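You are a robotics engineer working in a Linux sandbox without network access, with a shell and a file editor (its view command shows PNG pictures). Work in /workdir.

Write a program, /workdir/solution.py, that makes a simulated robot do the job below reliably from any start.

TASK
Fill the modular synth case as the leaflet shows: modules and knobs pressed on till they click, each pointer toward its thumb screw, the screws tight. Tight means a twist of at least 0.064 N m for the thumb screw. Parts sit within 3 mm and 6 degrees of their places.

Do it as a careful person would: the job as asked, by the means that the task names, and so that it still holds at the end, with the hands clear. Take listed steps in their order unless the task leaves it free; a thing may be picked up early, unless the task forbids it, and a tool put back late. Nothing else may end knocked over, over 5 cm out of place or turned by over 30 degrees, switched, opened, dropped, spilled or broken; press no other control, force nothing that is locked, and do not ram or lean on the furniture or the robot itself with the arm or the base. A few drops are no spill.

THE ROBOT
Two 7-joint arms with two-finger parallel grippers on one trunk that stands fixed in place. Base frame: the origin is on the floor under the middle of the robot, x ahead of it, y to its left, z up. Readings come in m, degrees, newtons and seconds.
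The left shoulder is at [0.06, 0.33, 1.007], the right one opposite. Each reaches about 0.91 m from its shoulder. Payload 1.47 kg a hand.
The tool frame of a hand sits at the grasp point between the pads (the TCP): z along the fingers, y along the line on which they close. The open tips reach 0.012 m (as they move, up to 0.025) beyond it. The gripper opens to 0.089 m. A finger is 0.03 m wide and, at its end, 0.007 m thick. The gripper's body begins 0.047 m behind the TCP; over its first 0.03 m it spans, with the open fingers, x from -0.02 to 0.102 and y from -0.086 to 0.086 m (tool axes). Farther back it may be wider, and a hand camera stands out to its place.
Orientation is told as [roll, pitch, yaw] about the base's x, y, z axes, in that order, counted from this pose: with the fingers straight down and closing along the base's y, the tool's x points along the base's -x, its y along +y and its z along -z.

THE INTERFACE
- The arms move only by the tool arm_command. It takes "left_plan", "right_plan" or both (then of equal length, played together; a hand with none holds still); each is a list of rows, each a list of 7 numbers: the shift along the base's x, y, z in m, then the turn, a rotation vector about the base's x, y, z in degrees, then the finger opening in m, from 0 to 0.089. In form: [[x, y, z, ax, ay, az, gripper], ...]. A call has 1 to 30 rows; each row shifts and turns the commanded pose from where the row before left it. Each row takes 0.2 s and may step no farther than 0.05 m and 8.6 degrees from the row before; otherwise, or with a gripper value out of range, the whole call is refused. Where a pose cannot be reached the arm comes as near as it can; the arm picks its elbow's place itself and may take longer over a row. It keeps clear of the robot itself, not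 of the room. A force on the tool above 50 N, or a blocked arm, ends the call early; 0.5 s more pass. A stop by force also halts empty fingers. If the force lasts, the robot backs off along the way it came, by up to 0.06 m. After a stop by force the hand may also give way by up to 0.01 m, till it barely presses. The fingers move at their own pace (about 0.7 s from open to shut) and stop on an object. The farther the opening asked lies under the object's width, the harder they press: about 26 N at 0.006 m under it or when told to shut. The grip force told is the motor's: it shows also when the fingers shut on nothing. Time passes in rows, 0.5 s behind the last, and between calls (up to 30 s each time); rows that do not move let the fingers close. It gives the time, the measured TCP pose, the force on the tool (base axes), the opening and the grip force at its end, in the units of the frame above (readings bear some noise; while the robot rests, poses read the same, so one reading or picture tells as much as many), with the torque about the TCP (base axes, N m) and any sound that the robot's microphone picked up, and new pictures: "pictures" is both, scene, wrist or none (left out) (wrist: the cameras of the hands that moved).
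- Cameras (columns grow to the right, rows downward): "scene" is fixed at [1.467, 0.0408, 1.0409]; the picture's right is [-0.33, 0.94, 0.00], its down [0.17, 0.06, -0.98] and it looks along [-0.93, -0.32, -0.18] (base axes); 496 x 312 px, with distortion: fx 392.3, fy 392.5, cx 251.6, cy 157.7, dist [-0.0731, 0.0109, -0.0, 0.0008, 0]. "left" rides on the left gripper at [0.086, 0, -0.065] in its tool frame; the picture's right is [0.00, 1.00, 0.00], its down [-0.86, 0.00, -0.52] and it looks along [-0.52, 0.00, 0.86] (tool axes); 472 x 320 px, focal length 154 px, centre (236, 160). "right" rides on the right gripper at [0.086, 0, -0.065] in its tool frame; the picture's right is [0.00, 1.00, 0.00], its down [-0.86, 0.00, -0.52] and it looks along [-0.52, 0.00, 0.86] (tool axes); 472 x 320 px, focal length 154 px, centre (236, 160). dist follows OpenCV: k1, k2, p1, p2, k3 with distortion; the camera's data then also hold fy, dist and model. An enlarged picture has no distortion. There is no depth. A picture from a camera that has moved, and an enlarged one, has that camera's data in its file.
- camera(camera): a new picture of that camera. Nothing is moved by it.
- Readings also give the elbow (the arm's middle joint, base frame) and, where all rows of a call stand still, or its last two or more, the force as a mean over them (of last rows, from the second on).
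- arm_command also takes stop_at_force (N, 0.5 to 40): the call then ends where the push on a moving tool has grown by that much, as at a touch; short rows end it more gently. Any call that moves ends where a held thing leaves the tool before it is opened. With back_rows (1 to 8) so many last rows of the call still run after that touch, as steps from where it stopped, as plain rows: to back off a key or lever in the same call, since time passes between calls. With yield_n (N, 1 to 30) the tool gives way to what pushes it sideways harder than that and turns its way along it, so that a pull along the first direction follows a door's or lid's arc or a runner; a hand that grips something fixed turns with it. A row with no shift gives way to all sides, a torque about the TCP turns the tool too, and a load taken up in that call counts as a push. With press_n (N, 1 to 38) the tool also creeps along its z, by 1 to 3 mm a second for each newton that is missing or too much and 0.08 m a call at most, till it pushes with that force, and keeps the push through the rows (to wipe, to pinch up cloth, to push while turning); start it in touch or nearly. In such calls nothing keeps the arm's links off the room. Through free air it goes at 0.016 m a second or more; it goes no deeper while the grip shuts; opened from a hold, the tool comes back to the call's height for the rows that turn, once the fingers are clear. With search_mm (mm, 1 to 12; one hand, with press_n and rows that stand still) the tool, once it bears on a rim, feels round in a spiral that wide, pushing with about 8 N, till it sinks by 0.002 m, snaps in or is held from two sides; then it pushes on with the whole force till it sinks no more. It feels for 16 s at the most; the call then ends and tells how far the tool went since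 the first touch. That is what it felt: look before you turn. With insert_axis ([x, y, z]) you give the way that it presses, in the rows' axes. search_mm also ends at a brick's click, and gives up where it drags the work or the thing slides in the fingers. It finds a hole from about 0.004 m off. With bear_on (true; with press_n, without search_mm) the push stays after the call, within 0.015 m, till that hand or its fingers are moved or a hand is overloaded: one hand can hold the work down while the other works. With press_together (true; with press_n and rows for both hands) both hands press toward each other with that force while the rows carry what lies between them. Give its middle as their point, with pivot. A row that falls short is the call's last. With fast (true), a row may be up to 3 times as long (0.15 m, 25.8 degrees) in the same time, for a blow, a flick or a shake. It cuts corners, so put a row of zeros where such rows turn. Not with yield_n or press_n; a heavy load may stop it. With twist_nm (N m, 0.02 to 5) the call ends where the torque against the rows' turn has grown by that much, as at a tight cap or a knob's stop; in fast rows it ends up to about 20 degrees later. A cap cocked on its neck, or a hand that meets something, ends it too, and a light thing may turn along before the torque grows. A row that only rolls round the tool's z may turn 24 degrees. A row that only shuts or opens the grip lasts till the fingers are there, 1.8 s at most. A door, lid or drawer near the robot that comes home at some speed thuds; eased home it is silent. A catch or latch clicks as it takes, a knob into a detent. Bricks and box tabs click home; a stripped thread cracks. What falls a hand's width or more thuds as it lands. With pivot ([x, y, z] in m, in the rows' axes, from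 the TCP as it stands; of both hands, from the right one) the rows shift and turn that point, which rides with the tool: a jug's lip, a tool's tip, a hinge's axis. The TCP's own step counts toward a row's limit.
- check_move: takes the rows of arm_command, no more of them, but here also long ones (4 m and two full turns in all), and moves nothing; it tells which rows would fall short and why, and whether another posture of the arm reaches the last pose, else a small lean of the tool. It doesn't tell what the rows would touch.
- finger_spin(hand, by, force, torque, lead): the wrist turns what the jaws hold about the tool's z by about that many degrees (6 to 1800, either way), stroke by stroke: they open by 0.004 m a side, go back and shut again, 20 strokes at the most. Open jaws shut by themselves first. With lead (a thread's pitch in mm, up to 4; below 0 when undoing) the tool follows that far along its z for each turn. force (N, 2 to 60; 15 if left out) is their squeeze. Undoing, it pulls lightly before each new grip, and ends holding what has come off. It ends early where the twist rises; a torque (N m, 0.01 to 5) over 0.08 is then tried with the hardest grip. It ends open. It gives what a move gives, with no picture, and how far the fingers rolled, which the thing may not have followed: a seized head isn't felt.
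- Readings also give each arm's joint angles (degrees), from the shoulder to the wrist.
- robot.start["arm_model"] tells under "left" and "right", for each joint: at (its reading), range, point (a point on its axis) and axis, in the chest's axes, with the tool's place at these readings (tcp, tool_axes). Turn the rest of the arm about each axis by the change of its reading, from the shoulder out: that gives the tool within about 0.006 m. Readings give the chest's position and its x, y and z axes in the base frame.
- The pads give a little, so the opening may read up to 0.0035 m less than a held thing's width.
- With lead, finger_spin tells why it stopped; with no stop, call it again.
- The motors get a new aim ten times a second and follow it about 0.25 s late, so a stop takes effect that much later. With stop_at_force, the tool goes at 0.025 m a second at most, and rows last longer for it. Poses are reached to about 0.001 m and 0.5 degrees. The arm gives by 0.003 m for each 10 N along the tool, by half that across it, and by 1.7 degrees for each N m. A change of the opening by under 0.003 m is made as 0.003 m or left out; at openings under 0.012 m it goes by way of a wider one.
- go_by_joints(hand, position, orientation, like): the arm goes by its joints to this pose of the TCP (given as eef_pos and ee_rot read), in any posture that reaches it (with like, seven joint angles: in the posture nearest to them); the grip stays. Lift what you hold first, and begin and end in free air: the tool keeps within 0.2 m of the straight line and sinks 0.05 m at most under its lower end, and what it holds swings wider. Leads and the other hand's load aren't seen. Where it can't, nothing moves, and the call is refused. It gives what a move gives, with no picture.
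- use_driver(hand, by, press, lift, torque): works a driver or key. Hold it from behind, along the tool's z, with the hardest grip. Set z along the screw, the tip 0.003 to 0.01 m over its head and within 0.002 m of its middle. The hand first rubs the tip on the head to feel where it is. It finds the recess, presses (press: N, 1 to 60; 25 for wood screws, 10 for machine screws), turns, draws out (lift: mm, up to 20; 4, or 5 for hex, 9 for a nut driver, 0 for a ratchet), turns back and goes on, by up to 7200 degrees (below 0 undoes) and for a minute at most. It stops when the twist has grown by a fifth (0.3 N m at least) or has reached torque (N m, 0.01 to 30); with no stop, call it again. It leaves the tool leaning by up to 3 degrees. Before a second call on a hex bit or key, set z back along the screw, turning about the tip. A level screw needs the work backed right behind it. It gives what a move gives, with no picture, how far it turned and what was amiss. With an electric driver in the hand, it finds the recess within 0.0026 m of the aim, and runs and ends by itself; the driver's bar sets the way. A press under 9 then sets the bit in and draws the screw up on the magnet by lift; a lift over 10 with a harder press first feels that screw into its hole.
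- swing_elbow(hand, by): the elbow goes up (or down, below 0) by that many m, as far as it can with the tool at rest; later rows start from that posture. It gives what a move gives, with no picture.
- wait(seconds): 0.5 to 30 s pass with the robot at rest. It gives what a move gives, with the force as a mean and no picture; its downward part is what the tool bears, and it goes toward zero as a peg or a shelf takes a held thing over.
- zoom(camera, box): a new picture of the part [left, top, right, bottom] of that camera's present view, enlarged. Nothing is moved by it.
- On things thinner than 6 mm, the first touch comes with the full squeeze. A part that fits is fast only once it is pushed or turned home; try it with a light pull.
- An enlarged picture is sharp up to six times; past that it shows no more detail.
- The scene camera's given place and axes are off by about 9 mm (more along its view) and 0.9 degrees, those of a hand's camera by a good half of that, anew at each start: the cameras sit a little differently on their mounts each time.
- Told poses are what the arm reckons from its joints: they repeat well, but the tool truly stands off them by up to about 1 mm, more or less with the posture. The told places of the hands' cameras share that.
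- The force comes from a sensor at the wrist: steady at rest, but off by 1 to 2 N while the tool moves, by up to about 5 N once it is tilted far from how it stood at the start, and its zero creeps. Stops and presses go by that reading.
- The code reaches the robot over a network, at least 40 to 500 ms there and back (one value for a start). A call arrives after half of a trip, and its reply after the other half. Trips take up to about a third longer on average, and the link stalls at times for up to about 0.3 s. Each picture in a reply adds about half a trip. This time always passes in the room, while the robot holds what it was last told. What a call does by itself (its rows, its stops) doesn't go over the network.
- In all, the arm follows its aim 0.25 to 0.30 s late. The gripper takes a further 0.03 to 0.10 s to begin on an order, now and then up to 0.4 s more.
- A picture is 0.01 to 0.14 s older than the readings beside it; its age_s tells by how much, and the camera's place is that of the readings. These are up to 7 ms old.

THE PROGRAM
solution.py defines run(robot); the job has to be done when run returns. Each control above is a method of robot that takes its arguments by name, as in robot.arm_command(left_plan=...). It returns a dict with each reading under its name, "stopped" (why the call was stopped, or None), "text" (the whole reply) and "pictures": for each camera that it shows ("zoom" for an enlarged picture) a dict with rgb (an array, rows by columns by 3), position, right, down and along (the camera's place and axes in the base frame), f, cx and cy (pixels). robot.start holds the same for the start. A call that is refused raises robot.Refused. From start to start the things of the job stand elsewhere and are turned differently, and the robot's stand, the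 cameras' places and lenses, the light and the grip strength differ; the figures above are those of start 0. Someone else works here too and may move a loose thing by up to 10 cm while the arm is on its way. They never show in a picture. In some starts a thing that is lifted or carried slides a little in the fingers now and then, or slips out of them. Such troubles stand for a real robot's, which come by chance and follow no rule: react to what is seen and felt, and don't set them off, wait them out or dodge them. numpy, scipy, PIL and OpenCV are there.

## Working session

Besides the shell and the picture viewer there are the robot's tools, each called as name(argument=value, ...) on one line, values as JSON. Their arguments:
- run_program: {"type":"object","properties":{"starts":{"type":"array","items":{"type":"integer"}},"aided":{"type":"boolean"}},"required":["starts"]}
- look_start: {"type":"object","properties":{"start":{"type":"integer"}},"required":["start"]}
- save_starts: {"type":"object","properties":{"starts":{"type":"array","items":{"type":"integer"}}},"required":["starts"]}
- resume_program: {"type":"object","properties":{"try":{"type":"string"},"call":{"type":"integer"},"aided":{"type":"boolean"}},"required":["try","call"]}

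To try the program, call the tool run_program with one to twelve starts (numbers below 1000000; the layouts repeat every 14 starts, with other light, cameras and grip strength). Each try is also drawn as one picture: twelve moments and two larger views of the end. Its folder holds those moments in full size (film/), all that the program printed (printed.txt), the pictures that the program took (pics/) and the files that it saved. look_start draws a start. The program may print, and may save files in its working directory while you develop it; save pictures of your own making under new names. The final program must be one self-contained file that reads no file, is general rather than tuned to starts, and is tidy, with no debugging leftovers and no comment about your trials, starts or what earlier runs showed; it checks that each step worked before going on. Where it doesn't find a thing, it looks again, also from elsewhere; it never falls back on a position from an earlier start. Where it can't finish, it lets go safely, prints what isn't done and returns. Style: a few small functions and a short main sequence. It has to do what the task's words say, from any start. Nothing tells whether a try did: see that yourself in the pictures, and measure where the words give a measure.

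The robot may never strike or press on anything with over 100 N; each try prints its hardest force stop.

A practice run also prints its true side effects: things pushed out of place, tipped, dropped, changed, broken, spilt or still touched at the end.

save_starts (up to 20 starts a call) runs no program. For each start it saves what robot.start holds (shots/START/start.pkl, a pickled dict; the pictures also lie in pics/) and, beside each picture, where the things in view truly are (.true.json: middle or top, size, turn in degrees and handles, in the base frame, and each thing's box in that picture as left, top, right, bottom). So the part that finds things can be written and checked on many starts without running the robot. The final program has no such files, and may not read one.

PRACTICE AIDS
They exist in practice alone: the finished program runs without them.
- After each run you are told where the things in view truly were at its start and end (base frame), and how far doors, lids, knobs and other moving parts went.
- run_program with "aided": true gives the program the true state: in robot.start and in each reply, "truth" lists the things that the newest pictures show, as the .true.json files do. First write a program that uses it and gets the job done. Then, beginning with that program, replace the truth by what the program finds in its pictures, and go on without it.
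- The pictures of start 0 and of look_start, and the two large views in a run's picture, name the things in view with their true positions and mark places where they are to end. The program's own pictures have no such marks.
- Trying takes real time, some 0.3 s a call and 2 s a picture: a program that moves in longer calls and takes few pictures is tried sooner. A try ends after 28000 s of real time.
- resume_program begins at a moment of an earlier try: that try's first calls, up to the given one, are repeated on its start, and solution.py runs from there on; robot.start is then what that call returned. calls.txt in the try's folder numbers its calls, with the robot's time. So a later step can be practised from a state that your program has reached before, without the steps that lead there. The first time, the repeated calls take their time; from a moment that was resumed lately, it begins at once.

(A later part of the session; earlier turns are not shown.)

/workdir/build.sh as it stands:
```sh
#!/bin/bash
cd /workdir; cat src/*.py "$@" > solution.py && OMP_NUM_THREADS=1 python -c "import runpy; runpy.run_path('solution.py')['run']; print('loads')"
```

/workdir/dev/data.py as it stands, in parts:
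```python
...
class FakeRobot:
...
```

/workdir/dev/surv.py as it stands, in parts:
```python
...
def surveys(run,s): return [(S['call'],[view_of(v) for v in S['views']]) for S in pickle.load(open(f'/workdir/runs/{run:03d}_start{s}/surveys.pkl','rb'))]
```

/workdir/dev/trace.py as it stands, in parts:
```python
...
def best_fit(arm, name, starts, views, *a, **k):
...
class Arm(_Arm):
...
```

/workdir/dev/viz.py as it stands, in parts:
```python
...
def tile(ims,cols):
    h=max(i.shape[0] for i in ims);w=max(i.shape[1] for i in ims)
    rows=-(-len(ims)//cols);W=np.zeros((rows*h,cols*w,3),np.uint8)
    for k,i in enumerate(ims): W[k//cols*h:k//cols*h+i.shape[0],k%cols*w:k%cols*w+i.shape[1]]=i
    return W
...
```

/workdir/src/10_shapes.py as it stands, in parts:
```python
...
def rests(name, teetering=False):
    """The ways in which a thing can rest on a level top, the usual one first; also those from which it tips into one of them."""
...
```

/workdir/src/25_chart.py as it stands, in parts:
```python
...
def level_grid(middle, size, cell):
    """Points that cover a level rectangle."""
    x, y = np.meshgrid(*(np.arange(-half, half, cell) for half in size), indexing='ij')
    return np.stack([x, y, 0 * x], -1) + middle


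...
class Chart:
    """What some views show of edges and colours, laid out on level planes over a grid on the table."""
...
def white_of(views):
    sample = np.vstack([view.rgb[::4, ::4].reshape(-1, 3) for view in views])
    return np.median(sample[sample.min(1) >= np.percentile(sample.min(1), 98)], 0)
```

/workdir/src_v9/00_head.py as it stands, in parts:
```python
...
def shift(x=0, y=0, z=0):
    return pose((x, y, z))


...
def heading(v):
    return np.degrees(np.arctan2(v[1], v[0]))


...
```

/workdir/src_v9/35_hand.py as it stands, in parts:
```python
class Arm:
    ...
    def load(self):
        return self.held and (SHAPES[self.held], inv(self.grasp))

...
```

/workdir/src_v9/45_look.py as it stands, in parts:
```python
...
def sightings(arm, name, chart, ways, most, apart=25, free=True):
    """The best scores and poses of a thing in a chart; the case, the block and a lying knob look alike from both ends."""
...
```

run_program(starts=[614,615,616,617,618,619,620,621,623,624,625,626])

```text
start 614: the program ran to its end; ended at 2057 s after 1013 calls; force stops 0; side effects: none; picture: runs/045_start614/film.png
truly, at the start (base frame, m): modular synth case middle [0.806, 0.0, 0.752], turned -16.0 degrees; oscillator module middle [0.61, 0.059, 0.756], turned -5.0 degrees; noise module middle [0.758, -0.179, 0.75], turned -84.0 degrees; filter module middle [0.492, 0.069, 0.756], turned -27.0 degrees; thumb screw middle [0.619, -0.159, 0.738], turned -10.0 degrees; thumb screw middle [0.567, -0.109, 0.738], turned 11.0 degrees; thumb screw middle [0.633, -0.227, 0.738], turned -41.0 degrees; blue knob middle [0.431, -0.086, 0.738], turned 108.0 degrees; red knob middle [0.623, -0.094, 0.738], turned -123.0 degrees; screw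 block middle [0.525, -0.172, 0.738], turned 180.0 degrees; modular synth leaflet middle [0.69, -0.384, 0.863], turned 180.0 degrees
truly, at the end (base frame, m): modular synth case middle [0.64, -0.072, 0.752], turned -16.0 degrees; oscillator module middle [0.596, -0.059, 0.764], turned -16.0 degrees; noise module middle [0.645, -0.073, 0.764], turned -16.0 degrees; filter module middle [0.689, -0.086, 0.764], turned -16.0 degrees; thumb screw middle [0.661, -0.019, 0.773], turned -99.0 degrees; thumb screw middle [0.612, -0.005, 0.773], turned 107.0 degrees; thumb screw middle [0.705, -0.032, 0.773], turned -84.0 degrees; blue knob middle [0.601, -0.041, 0.781], turned -17.0 degrees; red knob middle [0.694, -0.068, 0.781], turned -17.0 degrees; screw block middle [0.525, -0.172, 0.738], turned 180.0 degrees; modular synth leaflet middle [0.69, -0.384, 0.863], turned 180.0 degrees
{'oscillator': [0.4, 0.0, -0.2], 'noise': [0.1, 0.1, -0.5], 'filter': [0.3, -0.1, -0.4], 'screw 1': [0.1, 0.7, 0.3], 'screw 2': [1.1, 0.0, 0.1], 'screw 3': [0.3, 0.2, 0.0], 'blue knob': [0.2, 0.4, -0.2], 'red knob': [0.1, 0.7, -0.0]}
troubles: ['[254] DROP scr', '[254] dropped', '[304] the screw 3 is no longer where it was', '[464] DROP scr', '[464] dropped', '[507] draw 7', '[676] draw 30', '[839] DROP blu', '[839] dropped', '[863] the blue knob is no longer where it was'] clock 2056.6 calls 1013
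MB 611

start 615: the program ran to its end; ended at 2538 s after 1210 calls; force stops 0; side effects: none; picture: runs/045_start615/film.png
truly, at the start (base frame, m): modular synth case middle [0.754, -0.237, 0.752], turned 5.0 degrees; oscillator module middle [0.585, -0.052, 0.756], turned -159.0 degrees; noise module middle [0.928, -0.292, 0.756], turned 168.0 degrees; filter module middle [0.463, -0.048, 0.756], turned 172.0 degrees; thumb screw middle [0.589, -0.324, 0.738], turned -157.0 degrees; thumb screw middle [0.483, -0.346, 0.738], turned -39.0 degrees; thumb screw middle [0.702, -0.03, 0.738], turned 175.0 degrees; blue knob middle [0.734, -0.345, 0.738], turned -174.0 degrees; red knob middle [0.425, -0.405, 0.738], turned 32.0 degrees; modular synth leaflet middle [0.692, -0.475, 0.863], turned -180.0 degrees; screw block middle [0.525, -0.272, 0.738], turned 180.0 degrees
truly, at the end (base frame, m): modular synth case middle [0.712, -0.229, 0.752], turned 21.0 degrees; oscillator module middle [0.669, -0.245, 0.764], turned 21.0 degrees; noise module middle [0.716, -0.228, 0.764], turned 21.0 degrees; filter module middle [0.759, -0.212, 0.764], turned 21.0 degrees; thumb screw middle [0.697, -0.175, 0.773], turned -94.0 degrees; thumb screw middle [0.649, -0.193, 0.773], turned -169.0 degrees; thumb screw middle [0.739, -0.159, 0.773], turned 168.0 degrees; blue knob middle [0.662, -0.229, 0.781], turned 20.0 degrees; red knob middle [0.753, -0.195, 0.781], turned 22.0 degrees; screw block middle [0.525, -0.273, 0.738], turned 179.0 degrees; modular synth leaflet middle [0.692, -0.475, 0.863], turned -180.0 degrees
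{'oscillator': [-0.0, 0.3, 0.4], 'noise': [1.2, 0.1, -0.0], 'filter': [-0.4, -0.2, 0.7], 'screw 1': [0.7, 0.5, 0.0], 'screw 2': [1.6, 0.3, 0.0], 'screw 3': [1.5, 1.0, -0.1], 'blue knob': [0.2, -0.7, -0.2], 'red knob': [0.3, -0.1, 1.2]}
troubles: ['[268] DROP scr', '[268] dropped', '[444] DROP scr', '[444] dropped', '[561] draw 7', '[578] draw 3', '[662] DROP scr', '[662] dropped', '[709] the screw 2 is no longer where it was', '[919] DROP blu', '[919] dropped', '[966] the blue knob did not get on its shaft', '[1022] the blue knob did not get on its shaft', '[1047] draw 4', '[1142] DROP red', '[1142] dropped'] clock 2537.6 calls 1210
MB 609

start 616: the program ran to its end; ended at 2379 s after 1096 calls; force stops 0; side effects: none; picture: runs/045_start616/film.png
truly, at the start (base frame, m): modular synth case middle [0.759, -0.198, 0.752], turned -63.0 degrees; oscillator module middle [0.588, -0.245, 0.756], turned -178.0 degrees; noise module middle [0.921, -0.282, 0.756], turned 174.0 degrees; filter module middle [0.479, -0.23, 0.756], turned -155.0 degrees; thumb screw middle [0.628, -0.421, 0.738], turned -29.0 degrees; thumb screw middle [0.679, -0.392, 0.738], turned 66.0 degrees; thumb screw middle [0.579, -0.42, 0.738], turned 106.0 degrees; blue knob middle [0.499, -0.453, 0.738], turned 6.0 degrees; red knob middle [0.422, -0.411, 0.738], turned -91.0 degrees; screw block middle [0.525, -0.372, 0.738], turned 180.0 degrees; modular synth leaflet middle [0.693, -0.582, 0.863], turned -180.0 degrees
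truly, at the end (base frame, m): modular synth case middle [0.681, -0.217, 0.752], turned -59.0 degrees; oscillator module middle [0.657, -0.178, 0.764], turned -59.0 degrees; noise module middle [0.683, -0.222, 0.764], turned -58.0 degrees; filter module middle [0.707, -0.261, 0.764], turned -58.0 degrees; thumb screw middle [0.705, -0.149, 0.773], turned 108.0 degrees; thumb screw middle [0.731, -0.193, 0.773], turned 108.0 degrees; thumb screw middle [0.755, -0.232, 0.773], turned -105.0 degrees; blue knob middle [0.672, -0.169, 0.781], turned -59.0 degrees; red knob middle [0.722, -0.251, 0.781], turned -58.0 degrees; screw block middle [0.525, -0.373, 0.738], turned -179.0 degrees
{'oscillator': [-0.6, -0.1, 0.2], 'noise': [-0.1, 0.2, 0.0], 'filter': [-0.0, -0.3, -0.1], 'screw 1': [1.0, 0.1, 0.2], 'screw 2': [1.4, 0.2, 0.2], 'screw 3': [0.8, -0.1, -0.3], 'blue knob': [1.0, -0.2, -0.2], 'red knob': [0.4, 0.2, 0.6]}
troubles: ['[264] DROP scr', '[264] dropped', '[399] DROP scr', '[399] dropped', '[463] draw 5', '[569] DROP scr', '[569] dropped', '[711] draw 12', '[886] DROP blu', '[886] dropped', '[908] the blue knob is no longer where it was', '[1006] DROP red', '[1006] dropped'] clock 2379.1 calls 1096
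MB 614

start 617: the program ran to its end; ended at 2133 s after 1033 calls; force stops 0; side effects: none; picture: runs/045_start617/film.png
truly, at the start (base frame, m): modular synth case middle [0.744, -0.173, 0.752], turned -169.0 degrees; oscillator module middle [0.559, -0.117, 0.756], turned -179.0 degrees; noise module middle [0.93, -0.301, 0.756], turned -180.0 degrees; filter module middle [0.486, -0.121, 0.756], turned -180.0 degrees; thumb screw middle [0.475, -0.331, 0.738], turned 64.0 degrees; thumb screw middle [0.589, -0.328, 0.738], turned -140.0 degrees; thumb screw middle [0.528, -0.02, 0.738], turned -18.0 degrees; blue knob middle [0.772, -0.345, 0.738], turned -62.0 degrees; red knob middle [0.708, -0.346, 0.738], turned 49.0 degrees; screw block middle [0.525, -0.272, 0.738], turned 180.0 degrees; modular synth leaflet middle [0.69, -0.484, 0.863], turned 180.0 degrees
truly, at the end (base frame, m): modular synth case middle [0.746, -0.159, 0.752], turned -176.0 degrees; oscillator module middle [0.791, -0.155, 0.764], turned -176.0 degrees; noise module middle [0.741, -0.159, 0.764], turned -176.0 degrees; filter module middle [0.695, -0.163, 0.764], turned -176.0 degrees; thumb screw middle [0.699, -0.218, 0.773], turned 110.0 degrees; thumb screw middle [0.745, -0.215, 0.773], turned -60.0 degrees; thumb screw middle [0.796, -0.211, 0.773], turned 160.0 degrees; blue knob middle [0.793, -0.173, 0.781], turned -175.0 degrees; red knob middle [0.697, -0.181, 0.781], turned -176.0 degrees; screw block middle [0.525, -0.274, 0.738], turned -180.0 degrees; modular synth leaflet middle [0.69, -0.484, 0.863], turned 180.0 degrees
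{'oscillator': [-0.5, 0.3, 0.2], 'noise': [-0.1, -0.0, 0.1], 'filter': [-0.1, -0.3, -0.5], 'screw 1': [0.9, -0.6, 0.2], 'screw 2': [1.0, 0.2, -0.3], 'screw 3': [0.9, -0.2, 0.2], 'blue knob': [-0.1, -1.2, -0.1], 'red knob': [1.2, -0.7, 0.2]}
troubles: ['[234] DROP scr', '[234] dropped', '[368] DROP scr', '[368] dropped', '[461] draw 7', '[628] DROP blu', '[628] dropped', '[650] the blue knob is no longer where it was', '[666] the blue knob is no longer where it was', '[676] draw 9', '[721] the case is no longer where it was', '[819] DROP red', '[819] dropped', '[827] draw 8', '[881] the hand met something on its way to the red knob', '[896] the red knob is no longer where it was', '[906] draw 8', '[951] the case is no longer where it was'] clock 2133.2 calls 1033
MB 564

start 618: the program ran to its end; ended at 2025 s after 1000 calls; force stops 0; side effects: none; picture: runs/045_start618/film.png
truly, at the start (base frame, m): modular synth case middle [0.776, -0.121, 0.752], turned -180.0 degrees; oscillator module middle [0.617, 0.033, 0.756], turned -167.0 degrees; noise module middle [0.74, -0.263, 0.75], turned 90.0 degrees; filter module middle [0.502, 0.093, 0.756], turned -146.0 degrees; thumb screw middle [0.502, -0.28, 0.738], turned 21.0 degrees; thumb screw middle [0.606, -0.133, 0.738], turned -29.0 degrees; thumb screw middle [0.44, -0.231, 0.738], turned 97.0 degrees; blue knob middle [0.608, -0.268, 0.738], turned 128.0 degrees; red knob middle [0.57, -0.082, 0.738], turned 95.0 degrees; screw block middle [0.525, -0.222, 0.738], turned 180.0 degrees; modular synth leaflet middle [0.708, -0.43, 0.863], turned 179.0 degrees
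truly, at the end (base frame, m): modular synth case middle [0.715, -0.146, 0.752], turned 172.0 degrees; oscillator module middle [0.761, -0.153, 0.764], turned 172.0 degrees; noise module middle [0.71, -0.145, 0.764], turned 171.0 degrees; filter module middle [0.665, -0.139, 0.764], turned 172.0 degrees; thumb screw middle [0.753, -0.208, 0.773], turned 88.0 degrees; thumb screw middle [0.703, -0.201, 0.773], turned 20.0 degrees; thumb screw middle [0.657, -0.194, 0.773], turned 70.0 degrees; blue knob middle [0.758, -0.17, 0.781], turned 172.0 degrees; red knob middle [0.663, -0.157, 0.781], turned 172.0 degrees; screw block middle [0.525, -0.222, 0.738], turned 180.0 degrees; modular synth leaflet middle [0.708, -0.43, 0.863], turned 179.0 degrees
{'oscillator': [-0.0, 0.2, 0.5], 'noise': [0.8, 0.2, 0.4], 'filter': [0.6, -0.1, 0.1], 'screw 1': [-0.4, 0.0, 0.4], 'screw 2': [1.1, -0.2, -0.1], 'screw 3': [0.6, -0.8, 0.4], 'blue knob': [0.8, -0.0, -0.1], 'red knob': [0.2, 0.4, 0.3]}
troubles: ['[146] the noise does not sit well in the fingers', '[276] DROP scr', '[276] dropped', '[413] DROP scr', '[413] dropped', '[531] DROP scr', '[531] dropped', '[621] draw 10', '[783] DROP blu', '[783] dropped', '[883] DROP red', '[883] dropped', '[904] the red knob is no longer where it was'] clock 2025.1 calls 1000
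MB 562

start 619: the program ran to its end; ended at 2508 s after 1035 calls; force stops 0; side effects: none; picture: runs/045_start619/film.png
truly, at the start (base frame, m): modular synth case middle [0.741, -0.107, 0.752], turned 2.0 degrees; oscillator module middle [0.569, -0.068, 0.756], turned -177.0 degrees; noise module middle [0.71, -0.235, 0.75], turned 87.0 degrees; filter module middle [0.489, -0.065, 0.756], turned -176.0 degrees; thumb screw middle [0.832, -0.312, 0.738], turned -153.0 degrees; thumb screw middle [0.56, -0.341, 0.738], turned -165.0 degrees; thumb screw middle [0.471, -0.328, 0.738], turned -176.0 degrees; blue knob middle [0.441, -0.37, 0.738], turned 97.0 degrees; red knob middle [0.722, -0.298, 0.738], turned 63.0 degrees; modular synth leaflet middle [0.69, -0.484, 0.863], turned 180.0 degrees; screw block middle [0.525, -0.272, 0.738], turned 180.0 degrees
truly, at the end (base frame, m): modular synth case middle [0.651, -0.1, 0.752], turned -1.0 degrees; oscillator module middle [0.605, -0.099, 0.764], turned -1.0 degrees; noise module middle [0.656, -0.1, 0.764], turned -1.0 degrees; filter module middle [0.702, -0.101, 0.764], turned 0.0 degrees; thumb screw middle [0.703, -0.045, 0.773], turned 80.0 degrees; thumb screw middle [0.606, -0.043, 0.773], turned 148.0 degrees; thumb screw middle [0.657, -0.044, 0.773], turned 133.0 degrees; blue knob middle [0.606, -0.081, 0.781], turned -3.0 degrees; red knob middle [0.702, -0.083, 0.781], turned -2.0 degrees; screw block middle [0.525, -0.272, 0.738], turned 180.0 degrees; modular synth leaflet middle [0.69, -0.484, 0.863], turned 180.0 degrees
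{'oscillator': [0.4, -0.1, -0.2], 'noise': [0.6, -0.3, 0.4], 'filter': [-0.4, -0.4, -0.7], 'screw 1': [1.0, 0.9, -0.1], 'screw 2': [0.6, 0.3, -0.2], 'screw 3': [0.5, 0.6, 0.1], 'blue knob': [1.3, 1.2, -1.5], 'red knob': [0.5, 1.0, -0.3]}
troubles: ['[119] the noise is no longer where it was', '[353] DROP scr', '[353] dropped', '[505] DROP scr', '[505] dropped', '[624] draw 12', '[792] DROP blu', '[792] dropped', '[814] the fingers did not get the blue knob', '[834] the hand met something on its way to the blue knob', '[848] draw 6', '[932] DROP red', '[932] dropped', '[940] draw 5'] clock 2507.6 calls 1035
MB 627

start 620: the program ran to its end; ended at 2787 s after 1358 calls; force stops 0; side effects: none; picture: runs/045_start620/film.png
truly, at the start (base frame, m): modular synth case middle [0.701, -0.111, 0.752], turned -88.0 degrees; oscillator module middle [0.571, -0.016, 0.756], turned -7.0 degrees; noise module middle [0.871, -0.128, 0.75], turned -143.0 degrees; filter module middle [0.455, -0.067, 0.756], turned -179.0 degrees; thumb screw middle [0.416, -0.309, 0.738], turned 3.0 degrees; thumb screw middle [0.445, -0.227, 0.738], turned 63.0 degrees; thumb screw middle [0.594, -0.159, 0.738], turned -13.0 degrees; blue knob middle [0.555, -0.234, 0.738], turned -62.0 degrees; red knob middle [0.601, -0.246, 0.738], turned -94.0 degrees; screw block middle [0.525, -0.172, 0.738], turned 180.0 degrees; modular synth leaflet middle [0.69, -0.384, 0.863], turned 180.0 degrees
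truly, at the end (base frame, m): modular synth case middle [0.648, -0.083, 0.752], turned -73.0 degrees; oscillator module middle [0.635, -0.039, 0.764], turned -73.0 degrees; noise module middle [0.65, -0.087, 0.764], turned -73.0 degrees; filter module middle [0.663, -0.131, 0.764], turned -73.0 degrees; thumb screw middle [0.717, -0.115, 0.773], turned 65.0 degrees; thumb screw middle [0.689, -0.023, 0.773], turned -40.0 degrees; thumb screw middle [0.703, -0.071, 0.773], turned 86.0 degrees; blue knob middle [0.652, -0.034, 0.781], turned -73.0 degrees; red knob middle [0.68, -0.126, 0.781], turned -73.0 degrees; screw block middle [0.525, -0.173, 0.738], turned -180.0 degrees; modular synth leaflet middle [0.69, -0.384, 0.863], turned -180.0 degrees
{'oscillator': [-0.3, 0.4, 0.1], 'noise': [-0.2, 0.3, 0.5], 'filter': [-0.1, 0.3, -0.2], 'screw 1': [1.0, 0.6, 0.2], 'screw 2': [1.2, -0.4, 0.2], 'screw 3': [0.3, 0.1, 0.2], 'blue knob': [0.8, -0.3, 0.1], 'red knob': [0.7, 0.1, 0.5]}
troubles: ['[309] DROP scr', '[309] dropped', '[349] draw 6', '[434] DROP scr', '[434] dropped', '[481] the screw 2 is no longer where it was', '[506] the screw 2 is no longer where it was', '[586] the screw 1 is no longer where it was', '[633] the hand met something on its way to the screw 1', '[716] DROP scr', '[716] dropped', '[841] draw 14', '[1040] DROP blu', '[1040] dropped', '[1151] DROP red', '[1151] dropped', '[1241] the red knob does not sit well in the fingers'] clock 2786.6 calls 1358
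MB 607

start 621: the program ran to its end; ended at 2484 s after 1204 calls; force stops 0; side effects: none; picture: runs/045_start621/film.png
truly, at the start (base frame, m): modular synth case middle [0.702, -0.209, 0.752], turned -97.0 degrees; oscillator module middle [0.558, -0.258, 0.756], turned 178.0 degrees; noise module middle [0.906, -0.16, 0.75], turned 165.0 degrees; filter module middle [0.457, -0.199, 0.756], turned -157.0 degrees; thumb screw middle [0.438, -0.4, 0.738], turned 27.0 degrees; thumb screw middle [0.47, -0.304, 0.738], turned -146.0 degrees; thumb screw middle [0.729, -0.389, 0.738], turned 85.0 degrees; blue knob middle [0.49, -0.42, 0.738], turned 94.0 degrees; red knob middle [0.573, -0.455, 0.738], turned 151.0 degrees; screw block middle [0.525, -0.372, 0.738], turned 180.0 degrees; modular synth leaflet middle [0.69, -0.584, 0.863], turned 180.0 degrees
truly, at the end (base frame, m): modular synth case middle [0.653, -0.207, 0.752], turned -98.0 degrees; oscillator module middle [0.66, -0.162, 0.764], turned -98.0 degrees; noise module middle [0.653, -0.212, 0.764], turned -98.0 degrees; filter module middle [0.646, -0.257, 0.764], turned -98.0 degrees; thumb screw middle [0.702, -0.265, 0.773], turned -77.0 degrees; thumb screw middle [0.708, -0.22, 0.773], turned -91.0 degrees; thumb screw middle [0.715, -0.17, 0.773], turned 108.0 degrees; blue knob middle [0.678, -0.164, 0.781], turned -98.0 degrees; red knob middle [0.664, -0.26, 0.781], turned -100.0 degrees; screw block middle [0.526, -0.372, 0.738], turned 180.0 degrees
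{'oscillator': [-0.3, 0.4, -0.0], 'noise': [-0.3, 0.0, 0.3], 'filter': [0.2, 0.2, 0.3], 'screw 1': [0.0, -0.1, -0.3], 'screw 2': [0.4, 1.1, -0.0], 'screw 3': [1.2, -0.2, 0.1], 'blue knob': [0.9, -0.2, -0.0], 'red knob': [-0.3, -1.5, -1.9]}
troubles: ['[265] DROP scr', '[265] dropped', '[384] the screw 2 is no longer where it was', '[485] draw 4', '[537] DROP scr', '[537] dropped', '[609] the screw 1 did not get into the block', '[632] draw 6', '[795] DROP scr', '[795] dropped', '[985] DROP blu', '[985] dropped', '[1112] DROP red', '[1112] dropped', '[1133] the red knob is no longer where it was'] clock 2484.3 calls 1204
MB 575

start 623: the program ran to its end; ended at 495 s after 250 calls; force stops 0; side effects: none; picture: runs/045_start623/film.png
truly, at the start (base frame, m): modular synth case middle [0.77, -0.239, 0.752], turned -92.0 degrees; oscillator module middle [0.568, -0.139, 0.756], turned 3.0 degrees; noise module middle [0.906, -0.2, 0.75], turned -7.0 degrees; filter module middle [0.471, -0.165, 0.756], turned 165.0 degrees; thumb screw middle [0.478, -0.323, 0.738], turned 15.0 degrees; thumb screw middle [0.632, -0.186, 0.738], turned 101.0 degrees; thumb screw middle [0.69, -0.072, 0.738], turned 136.0 degrees; blue knob middle [0.521, -0.347, 0.738], turned 7.0 degrees; red knob middle [0.665, -0.142, 0.738], turned -16.0 degrees; screw block middle [0.525, -0.272, 0.738], turned 180.0 degrees; modular synth leaflet middle [0.69, -0.484, 0.863], turned 180.0 degrees
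truly, at the end (base frame, m): modular synth case middle [0.77, -0.239, 0.752], turned -92.0 degrees; oscillator module middle [0.568, -0.139, 0.756], turned 3.0 degrees; noise module middle [0.906, -0.2, 0.75], turned -7.0 degrees; filter module middle [0.471, -0.165, 0.756], turned 165.0 degrees; thumb screw middle [0.478, -0.323, 0.738], turned 15.0 degrees; thumb screw middle [0.632, -0.186, 0.738], turned 101.0 degrees; thumb screw middle [0.69, -0.072, 0.738], turned 136.0 degrees; blue knob middle [0.521, -0.347, 0.738], turned 7.0 degrees; red knob middle [0.665, -0.142, 0.738], turned -16.0 degrees; screw block middle [0.525, -0.272, 0.738], turned 180.0 degrees
Stopped, as the case was not found. Not done: oscillator, noise, filter, screw 1, screw 2, screw 3, blue knob, red knob
None
troubles: None clock 495.3 calls 250
MB 312

start 624: the program ran to its end; ended at 2222 s after 1132 calls; force stops 0; side effects: none; picture: runs/045_start624/film.png
truly, at the start (base frame, m): modular synth case middle [0.726, -0.079, 0.752], turned 77.0 degrees; oscillator module middle [0.583, -0.073, 0.756], turned 176.0 degrees; noise module middle [0.87, -0.296, 0.75], turned 112.0 degrees; filter module middle [0.458, -0.156, 0.756], turned 170.0 degrees; thumb screw middle [0.556, 0.036, 0.738], turned 178.0 degrees; thumb screw middle [0.632, -0.282, 0.738], turned -8.0 degrees; thumb screw middle [0.761, -0.349, 0.738], turned -48.0 degrees; blue knob middle [0.726, -0.268, 0.738], turned 171.0 degrees; red knob middle [0.626, -0.339, 0.738], turned 124.0 degrees; screw block middle [0.525, -0.272, 0.738], turned 180.0 degrees
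truly, at the end (base frame, m): modular synth case middle [0.73, -0.082, 0.752], turned 77.0 degrees; oscillator module middle [0.719, -0.127, 0.764], turned 77.0 degrees; noise module middle [0.731, -0.077, 0.764], turned 77.0 degrees; filter module middle [0.741, -0.032, 0.764], turned 76.0 degrees; thumb screw middle [0.687, -0.02, 0.773], turned 38.0 degrees; thumb screw middle [0.676, -0.065, 0.773], turned -58.0 degrees; thumb screw middle [0.665, -0.114, 0.773], turned 34.0 degrees; blue knob middle [0.702, -0.123, 0.781], turned 76.0 degrees; red knob middle [0.724, -0.028, 0.781], turned 77.0 degrees; screw block middle [0.525, -0.269, 0.738], turned -180.0 degrees; modular synth leaflet middle [0.7, -0.484, 0.863], turned 180.0 degrees
{'oscillator': [-0.2, 0.1, -0.2], 'noise': [0.1, 0.9, 0.6], 'filter': [-0.4, 0.4, -0.0], 'screw 1': [1.3, -0.6, 0.1], 'screw 2': [0.8, 0.5, -0.0], 'screw 3': [0.4, -0.7, 0.1], 'blue knob': [0.6, 0.0, -0.8], 'red knob': [0.4, -0.6, -0.1]}
troubles: ['[322] DROP scr', '[322] dropped', '[420] the fingers did not get the screw 2', '[525] DROP scr', '[525] dropped', '[759] DROP scr', '[759] dropped', '[799] draw 6', '[844] draw 5', '[944] DROP blu', '[944] dropped', '[1022] DROP red', '[1022] dropped', '[1041] the red knob is no longer where it was'] clock 2221.8 calls 1132
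MB 545

start 625: the program ran to its end; ended at 2035 s after 957 calls; force stops 0; side effects: none; picture: runs/045_start625/film.png
truly, at the start (base frame, m): modular synth case middle [0.738, -0.287, 0.752], turned 180.0 degrees; oscillator module middle [0.566, -0.255, 0.756], turned -180.0 degrees; noise module middle [0.919, -0.25, 0.75], turned 6.0 degrees; filter module middle [0.493, -0.234, 0.756], turned -179.0 degrees; thumb screw middle [0.731, -0.411, 0.738], turned 6.0 degrees; thumb screw middle [0.664, -0.411, 0.738], turned -109.0 degrees; thumb screw middle [0.536, -0.44, 0.738], turned -113.0 degrees; blue knob middle [0.614, -0.442, 0.738], turned 61.0 degrees; red knob middle [0.698, -0.061, 0.738], turned -40.0 degrees; screw block middle [0.525, -0.372, 0.738], turned 180.0 degrees; modular synth leaflet middle [0.688, -0.578, 0.863], turned 178.0 degrees
truly, at the end (base frame, m): modular synth case middle [0.72, -0.29, 0.752], turned 180.0 degrees; oscillator module middle [0.766, -0.29, 0.764], turned 179.0 degrees; noise module middle [0.715, -0.29, 0.764], turned 179.0 degrees; filter module middle [0.67, -0.289, 0.764], turned 180.0 degrees; thumb screw middle [0.715, -0.346, 0.773], turned 94.0 degrees; thumb screw middle [0.766, -0.346, 0.773], turned 102.0 degrees; thumb screw middle [0.67, -0.345, 0.773], turned 48.0 degrees; blue knob middle [0.766, -0.308, 0.781], turned -177.0 degrees; red knob middle [0.67, -0.308, 0.781], turned -180.0 degrees; screw block middle [0.522, -0.37, 0.738], turned 180.0 degrees
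{'oscillator': [-0.2, 0.2, -0.6], 'noise': [0.5, -0.3, -0.1], 'filter': [0.4, -0.2, -0.1], 'screw 1': [1.3, -1.0, -0.0], 'screw 2': [1.1, -0.9, 0.0], 'screw 3': [0.9, -0.2, 0.0], 'blue knob': [1.0, 0.9, 1.8], 'red knob': [0.6, -0.9, -0.2]}
troubles: ['[364] DROP scr', '[364] dropped', '[404] draw 7', '[467] draw 9', '[595] DROP scr', '[595] dropped', '[785] DROP blu', '[785] dropped', '[871] DROP red', '[871] dropped'] clock 2034.9 calls 957
MB 561

start 626: the program ran to its end; ended at 4694 s after 2802 calls; force stops 0; side effects: module screw3 on the floor; picture: runs/045_start626/film.png
truly, at the start (base frame, m): modular synth case middle [0.748, -0.183, 0.752], turned -74.0 degrees; oscillator module middle [0.575, -0.165, 0.756], turned -164.0 degrees; noise module middle [0.911, -0.333, 0.756], turned -170.0 degrees; filter module middle [0.48, -0.261, 0.756], turned 175.0 degrees; thumb screw middle [0.784, -0.343, 0.738], turned -92.0 degrees; thumb screw middle [0.486, -0.443, 0.738], turned 58.0 degrees; thumb screw middle [0.416, -0.295, 0.738], turned 70.0 degrees; blue knob middle [0.436, -0.161, 0.738], turned -79.0 degrees; red knob middle [0.682, -0.382, 0.738], turned 86.0 degrees; screw block middle [0.525, -0.372, 0.738], turned 180.0 degrees; modular synth leaflet middle [0.69, -0.584, 0.863], turned 180.0 degrees
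truly, at the end (base frame, m): modular synth case middle [0.685, -0.169, 0.752], turned -74.0 degrees; oscillator module middle [0.673, -0.125, 0.764], turned -74.0 degrees; noise module middle [0.686, -0.173, 0.764], turned -74.0 degrees; filter module middle [0.699, -0.218, 0.764], turned -74.0 degrees; thumb screw middle [0.74, -0.158, 0.773], turned -149.0 degrees; thumb screw middle [0.726, -0.11, 0.773], turned -7.0 degrees; thumb screw middle [0.305, 0.133, 0.01], turned -18.0 degrees; blue knob middle [0.436, -0.161, 0.738], turned -79.0 degrees; red knob middle [0.682, -0.382, 0.738], turned 86.0 degrees; screw block middle [0.525, -0.371, 0.738], turned -180.0 degrees
Stopped, as the screw 3 was not found. Not done: screw 3, blue knob, red knob
{'oscillator': [-0.2, 0.3, 0.0], 'noise': [-0.2, 0.6, 0.6], 'filter': [-0.3, 0.1, 0.1], 'screw 1': [0.5, 0.7, 0.0], 'screw 2': [0.7, -1.0, -0.1]}
troubles: ['[179] the filter does not sit well in the fingers', '[337] the screw 3 was not found', '[430] the screw 3 was not found', '[536] the screw 3 was not found', '[634] the screw 3 was not found', '[728] the screw 3 was not found', '[825] the screw 3 was not found', '[920] the screw 3 was not found', '[952] DROP scr', '[952] dropped', '[992] draw 6', '[1072] DROP scr', '[1072] dropped', '[1138] the screw 1 slipped out', '[1188] draw 14', '[1224] a move was stopped in row 5 : the held thing left the tool', '[1498] the screw 3 was not found', '[1594] the screw 3 was not found', '[1700] the screw 3 was not found', '[1799] the screw 3 was not found', '[1893] the screw 3 was not found', '[1996] the screw 3 was not found', '[2097] the screw 3 was not found', '[2194] the screw 3 was not found', '[2303] the screw 3 was not found', '[2394] the screw 3 was not found', '[2500]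 the screw 3 was not found', '[2597] the screw 3 was not found', '[2690] the screw 3 was not found', '[2794] the screw 3 was not found'] clock 4693.9 calls 2802
MB 581
```

```bash
cd /workdir; head -40 runs/045_start623/trace.txt | cut -c1-170; python - <<'EOF'
import sys; sys.path.insert(0,'/workdir/dev')
import pickle,cv2
from viz import tile
S=pickle.load(open('/workdir/runs/045_start623/surveys.pkl','rb'))
cv2.imwrite('/workdir/pics/a.png',tile([cv2.imdecode(v['raw'],1) for v in S[0]['views']],3))
EOF
```

```text
[4 t11]   * go_by_joints {} | stop:  | heard: None F [0.0, -0.1, -0.2] T [0.03, 0.01, 0.01] p [0.5114, -0.1241, 1.1119] w 0.0889 q [-9.8, -5.4, 31.5, 101.1, 5.3, 73.5, 17
[15 t32]   * go_by_joints {} | stop:  | heard: None F [0.2, 0.2, -0.2] T [0.01, 0.01, 0.01] p [0.5547, 0.1655, 1.0314] w 0.0889 q [37.7, 19.4, 6.5, 99.1, 35.2, 23.1, -49.
[22 t38] survey q [ 38.  19.   7.  99.  35.  23. -50.]
[42 t62]   fit 1 case  0.56 [ 767.7 -239.4  756.7] d 
[42 t62]   fit 2 case  0.46 [ 767.4 -239.2  756.7] d 
[42 t62]   fit 3 case  0.56 [ 767.7 -239.4  756.7] d 
[42 t62]   fit 4 leaflet  0.58 [ 740.6 -375.9  817.6] d 
[42 t62] recover q [ 39.  -8.  -0. 113.   0.  65.  -1.]
[43 t88] let_go q [ 39.  -8.  -0. 113.   0.  65.  -1.]
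[44 t90]   * arm_command {'yield_n': 2} | stop:  | heard: None F [0.2, 0.1, 0.0] T [-0.02, 0.03, 0.0] p [0.4332, -0.0279, 1.0622] w 0.0886 q [39.1, -7.9, -0.2, 112.6, 0.3
[56 t104] survey q [ 37.  20.   8.  99.  35.  23. -50.]
[76 t128]   fit 5 case  0.55 [ 768.4 -238.1  756.2] d 
[76 t128]   fit 6 case  0.62 [ 768.2 -238.3  756.1] d 
[76 t128]   fit 7 case  0.62 [ 768.2 -238.3  756.1] d 
[76 t128]   fit 8 leaflet  0.57 [ 739.8 -374.9  817.8] d 
[76 t128] recover q [ 39.  -8.   0. 112.   0.  65.   0.]
[77 t154] let_go q [ 39.  -8.   0. 112.   0.  65.   0.]
[78 t156]   * arm_command {'yield_n': 2} | stop:  | heard: None F [0.3, 0.1, -0.2] T [-0.01, 0.06, 0.0] p [0.4334, -0.0269, 1.0623] w 0.0878 q [38.7, -7.7, 0.4, 112.5, 0.
[90 t170] survey q [ 36.  19.   8.  99.  35.  23. -50.]
[110 t194]   fit 9 case  0.69 [ 770.2 -239.6  748.8] d 
[110 t194]   fit 10 case  0.85 [ 770.1 -240.2  749.5] d 
[110 t194]   fit 11 case  0.85 [ 770.1 -240.2  749.5] d 
[110 t194]   fit 12 leaflet  0.52 [ 740.3 -375.   817.7] d 
[110 t194] recover q [ 38.  -8.   0. 113.   0.  65.   0.]
[111 t221] let_go q [ 38.  -8.   0. 113.   0.  65.   0.]
[112 t222]   * arm_command {'yield_n': 2} | stop:  | heard: None F [0.1, 0.0, -0.3] T [0.0, 0.01, 0.01] p [0.4333, -0.0273, 1.0622] w 0.0875 q [38.5, -8.0, 0.5, 112.9, 0.
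[124 t237] survey q [ 36.  20.   8.  99.  35.  23. -50.]
[144 t261]   fit 13 case  0.70 [ 769.6 -239.9  749.9] d 
[144 t261]   fit 14 case  0.90 [ 769.5 -240.1  750.4] d 
[144 t261]   fit 15 case  0.90 [ 769.5 -240.1  750.4] d 
[144 t261]   fit 16 leaflet  0.77 [ 693.5 -541.2  817.4] d 
[144 t261]   fit 17 case  0.70 [ 769.6 -239.9  749.9] d 
[144 t261]   fit 18 case  0.90 [ 769.5 -240.1  750.4] d 
[144 t261]   fit 19 case  0.90 [ 769.5 -240.1  750.4] d 
[144 t261]   fit 20 oscillator  0.95 [ 567.2 -139.7  754.2] d 
[144 t261]   fit 21 oscillator  0.44 [ 901.9 -199.2  756.8] d 
[144 t261]   fit 22 oscillator  0.41 [ 562.4 -177.9  753. ] d 
[144 t261]   fit 23 oscillator  0.38 [ 541.5 -135.5  756.5] d 
[144 t261]   fit 24 oscillator  0.39 [ 904.1 -240.   752.8] d 
[144 t261]   fit 25 oscillator  0.44 [ 763.7 -383.6  756.9] d 
```

View /workdir/pics/a.png

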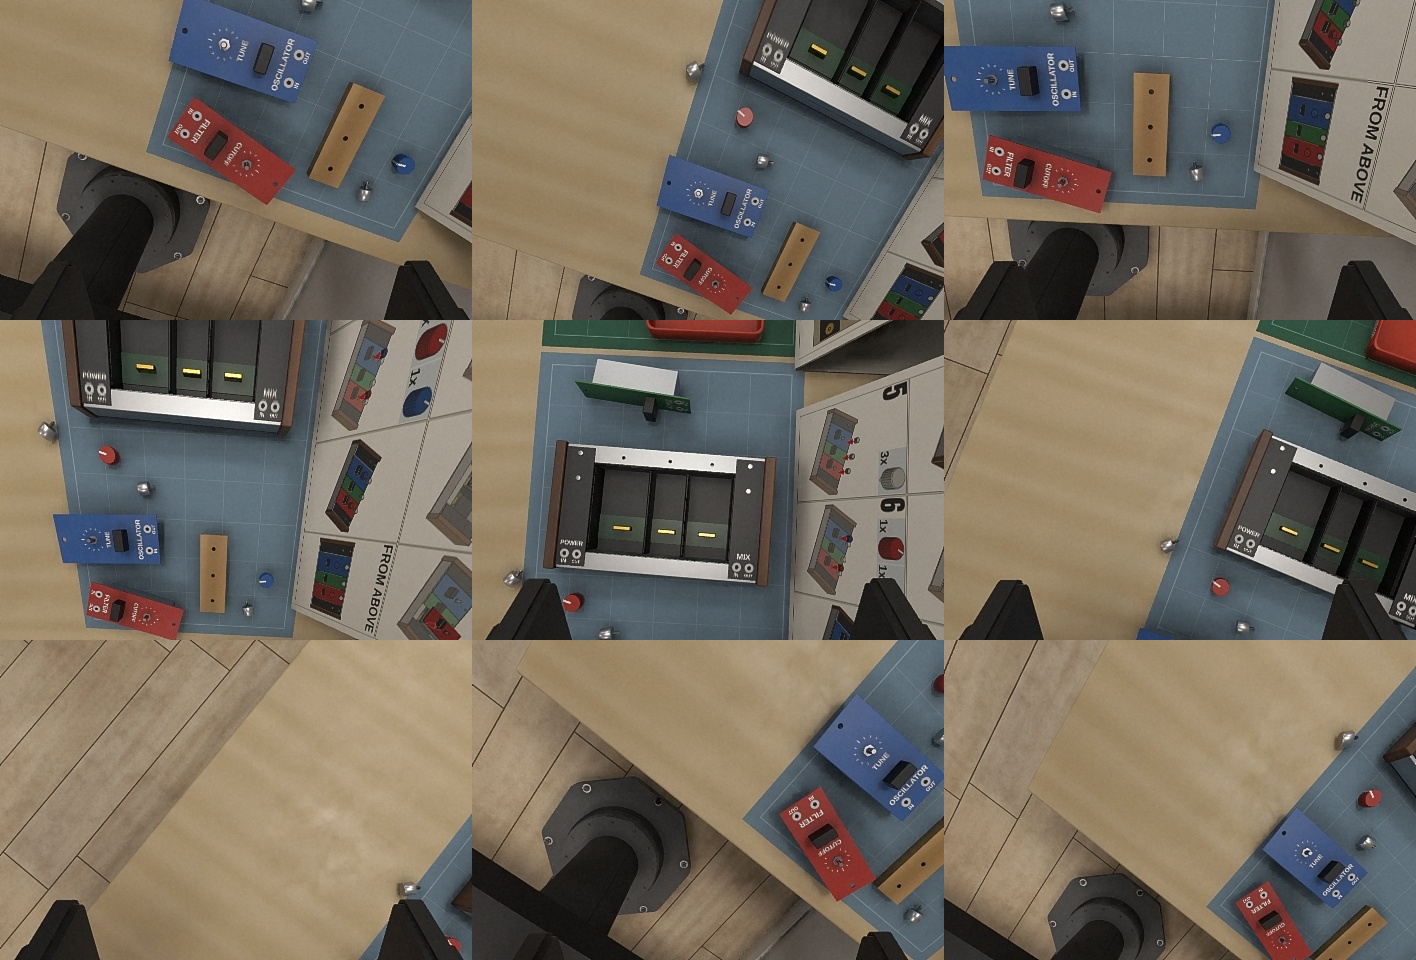

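```bash
cd /workdir && grep -E "leaflet|survey|case" runs/045_start623/trace.txt | tail -22 | cut -c1-100; ./build.sh; cat > dev/t44.py <<'EOF'
from t2 import *
import os
def go(run,s,k=0):
    f=f'/workdir/runs/{run:03d}_start{s}/surveys.pkl'
    if not os.path.exists(f): return
    views=surveys(run,s)[k][1]
    arm=Arm(FakeRobot(0));arm.white=white_of(views);arm.grid=level_grid(arm.linkage.shoulder+(620,170,0),(330,440),2.5)
    for z in (729.5,735):
        arm.grid[...,2]=z;arm.places={'table':shift(z=z)}
        ch=Chart(views,arm.grid,arm.white)
        found=sightings(arm,'leaflet',ch,rests('leaflet'),4,60)
        print(run,s,z,' | '.join(f"{sc:.2f} {best_fit(arm,'leaflet',[T],views)[1]:.2f} {T[0,3]:.0f},{T[1,3]:.0f},{heading(T[:,0]):.0f}" for sc,T in found),flush=True)
for a in sys.argv[1:]: go(*map(int,a.split(',')))
EOF
cd dev; (OMP_NUM_THREADS=1 python t44.py 45,623 45,623,1 45,623,3 44,609 42,511 45,614 45,615 45,616 45,617 > /tmp/a.txt &  OMP_NUM_THREADS=1 python t44.py  45,618 45,619 45,620 45,621 45,624 45,625 45,626 44,608 > /tmp/b.txt; wait); cat /tmp/a.txt /tmp/b.txt
```

```text
[144 t261]   fit 14 case  0.90 [ 769.5 -240.1  750.4] d 
[144 t261]   fit 15 case  0.90 [ 769.5 -240.1  750.4] d 
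[144 t261]   fit 16 leaflet  0.77 [ 693.5 -541.2  817.4] d 
[144 t261]   fit 17 case  0.70 [ 769.6 -239.9  749.9] d 
[144 t261]   fit 18 case  0.90 [ 769.5 -240.1  750.4] d 
[144 t261]   fit 19 case  0.90 [ 769.5 -240.1  750.4] d 
[144 t261]   fit 58 leaflet  0.55 [ 736.2 -372.9  819.6] d 
[158 t309] survey q [ 36.  19.   8. 100.  35.  22. -50.]
[178 t333]   fit 59 case  0.82 [ 771.4 -238.2  749.5] d 
[178 t333]   fit 60 case  0.68 [ 771.4 -238.   749.1] d 
[178 t333]   fit 61 case  0.82 [ 771.4 -238.2  749.5] d 
[178 t333]   fit 62 leaflet  0.57 [ 742.6 -372.1  817.7] d 
[192 t375] survey q [ 36.  20.   9.  99.  35.  23. -50.]
[212 t399]   fit 63 case  0.67 [ 770.5 -239.5  748.6] d 
[212 t399]   fit 64 case  0.84 [ 770.5 -240.   749.5] d 
[212 t399]   fit 65 case  0.84 [ 770.5 -240.   749.5] d 
[212 t399]   fit 66 leaflet  0.53 [ 740.9 -374.9  817.7] d 
[226 t442] survey q [ 36.  19.   9.  99.  34.  23. -50.]
[246 t466]   fit 67 case  0.67 [ 768.1 -240.5  753.5] d 
[246 t466]   fit 68 case  0.54 [ 768.4 -240.3  756.6] d 
[246 t466]   fit 69 case  0.67 [ 768.1 -240.5  753.5] d 
[246 t466]   fit 70 leaflet  0.56 [ 739.9 -375.   817.7] d 
loads
45 623 729.5 0.54 0.59 740,-527,0 | 0.50 0.66 692,-390,180 | 0.47 0.61 655,-527,0 | 0.40 0.66 795,-387,180
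45 623 735 0.53 0.73 690,-390,180 | 0.50 0.63 735,-522,0 | 0.44 0.62 655,-525,0 | 0.36 0.88 795,-385,180
45 623 729.5 0.55 0.60 740,-527,0 | 0.51 0.73 692,-390,180 | 0.47 0.63 617,-527,0 | 0.39 0.66 680,-527,0
45 623 735 0.55 0.82 690,-390,180 | 0.53 0.64 735,-522,0 | 0.43 0.61 630,-525,0 | 0.40 0.89 795,-385,180
45 623 729.5 0.58 0.59 737,-525,0 | 0.56 0.67 692,-390,180 | 0.50 0.60 657,-525,0 | 0.40 0.83 795,-385,180
45 623 735 0.59 0.58 737,-522,0 | 0.57 0.83 690,-387,180 | 0.49 0.60 662,-522,0 | 0.38 0.78 777,-387,180
44 609 729.5 0.54 0.84 692,-387,180 | 0.44 0.47 737,-525,0 | 0.43 0.73 795,-387,180 | 0.35 0.76 585,-390,180
44 609 735 0.61 0.83 692,-387,180 | 0.47 0.51 737,-522,0 | 0.40 0.75 795,-387,180 | 0.38 0.50 645,-522,0
42 511 729.5 0.55 0.70 695,-387,180 | 0.46 0.53 737,-527,0 | 0.41 0.53 645,-527,0 | 0.38 0.70 780,-387,180
42 511 735 0.60 0.85 692,-387,180 | 0.43 0.45 740,-525,0 | 0.40 0.56 637,-525,0 | 0.38 0.80 585,-387,180
45 614 729.5 0.53 0.65 695,-290,180 | 0.50 0.57 540,-580,0 | 0.43 0.50 802,-567,0 | 0.41 0.91 797,-285,180
45 614 735 0.58 0.85 692,-287,180 | 0.50 0.59 555,-575,0 | 0.44 0.54 800,-565,0 | 0.40 0.63 750,-380,180
45 615 729.5 0.57 0.66 697,-380,180 | 0.51 0.57 737,-515,0 | 0.43 0.54 667,-515,0 | 0.42 0.83 805,-380,180
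45 615 735 0.60 0.84 695,-377,180 | 0.50 0.58 740,-512,0 | 0.45 0.96 805,-380,180 | 0.44 0.54 660,-512,0
45 616 729.5 0.45 0.90 697,-487,180 | 0.40 0.93 800,-485,180 | 0.35 0.80 587,-487,180 | 0.29 0.46 582,218,180
45 616 735 0.48 0.92 695,-482,180 | 0.40 0.93 800,-482,180 | 0.34 0.82 587,-485,180 | 0.27 0.65 407,-345,90
45 617 729.5 0.56 0.73 692,-390,180 | 0.52 0.56 735,-525,0 | 0.41 0.83 795,-387,180 | 0.40 0.53 652,-525,0
45 617 735 0.60 0.84 690,-387,180 | 0.54 0.57 735,-522,0 | 0.44 0.51 655,-522,0 | 0.39 0.82 795,-387,180
45 618 729.5 0.45 0.66 722,-335,178 | 0.40 0.55 757,-452,-2 | 0.38 0.79 817,-335,180 | 0.36 0.51 690,-447,-2
45 618 735 0.47 0.83 722,-335,178 | 0.38 0.55 760,-450,-2 | 0.37 0.61 815,-335,180 | 0.35 0.52 700,-445,-2
45 619 729.5 0.58 0.85 695,-387,180 | 0.53 0.60 740,-525,0 | 0.44 0.63 672,-525,0 | 0.42 0.81 795,-387,180
45 619 735 0.59 0.83 690,-387,180 | 0.48 0.60 737,-522,0 | 0.43 0.81 795,-385,180 | 0.41 0.82 585,-387,180
45 620 729.5 0.53 0.65 695,-287,180 | 0.41 0.74 602,-385,180 | 0.41 0.52 795,-285,180 | 0.40 0.64 755,-385,180
45 620 735 0.57 0.83 692,-287,180 | 0.41 0.76 795,-285,180 | 0.36 0.36 960,-210,88 | 0.36 0.75 585,-287,180
45 621 729.5 0.57 0.93 692,-490,180 | 0.40 0.87 795,-487,180 | 0.35 0.75 580,-490,180 | 0.29 0.85 855,-482,180
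45 621 735 0.57 0.92 690,-487,180 | 0.39 0.82 777,-485,180 | 0.36 0.81 585,-487,180 | 0.30 0.86 852,-480,180
45 624 729.5 0.57 0.72 705,-390,180 | 0.44 0.56 752,-530,0 | 0.44 0.98 807,-385,180 | 0.39 0.52 665,-530,0
45 624 735 0.58 0.82 702,-387,180 | 0.47 0.92 807,-387,180 | 0.46 0.57 750,-525,0 | 0.40 0.58 662,-525,0
45 625 729.5 0.52 0.94 690,-482,178 | 0.39 0.81 795,-487,178 | 0.37 0.43 642,-357,0 | 0.35 0.45 967,-362,90
45 625 735 0.55 0.92 692,-480,178 | 0.40 0.72 795,-480,180 | 0.35 0.45 642,-357,0 | 0.33 0.43 965,-360,90
45 626 729.5 0.55 0.91 695,-490,180 | 0.41 0.75 782,-485,180 | 0.37 0.79 585,-492,180 | 0.32 0.72 850,-485,180
45 626 735 0.57 0.92 692,-487,180 | 0.43 0.77 780,-482,180 | 0.38 0.79 585,-490,180 | 0.31 0.73 850,-482,180
44 608 729.5 0.60 0.76 695,-390,180 | 0.53 0.50 735,-525,0 | 0.45 0.55 670,-525,0 | 0.40 0.65 790,-390,180
44 608 735 0.59 0.85 692,-387,180 | 0.56 0.52 735,-522,0 | 0.50 0.51 667,-522,0 | 0.40 0.76 777,-387,180
```

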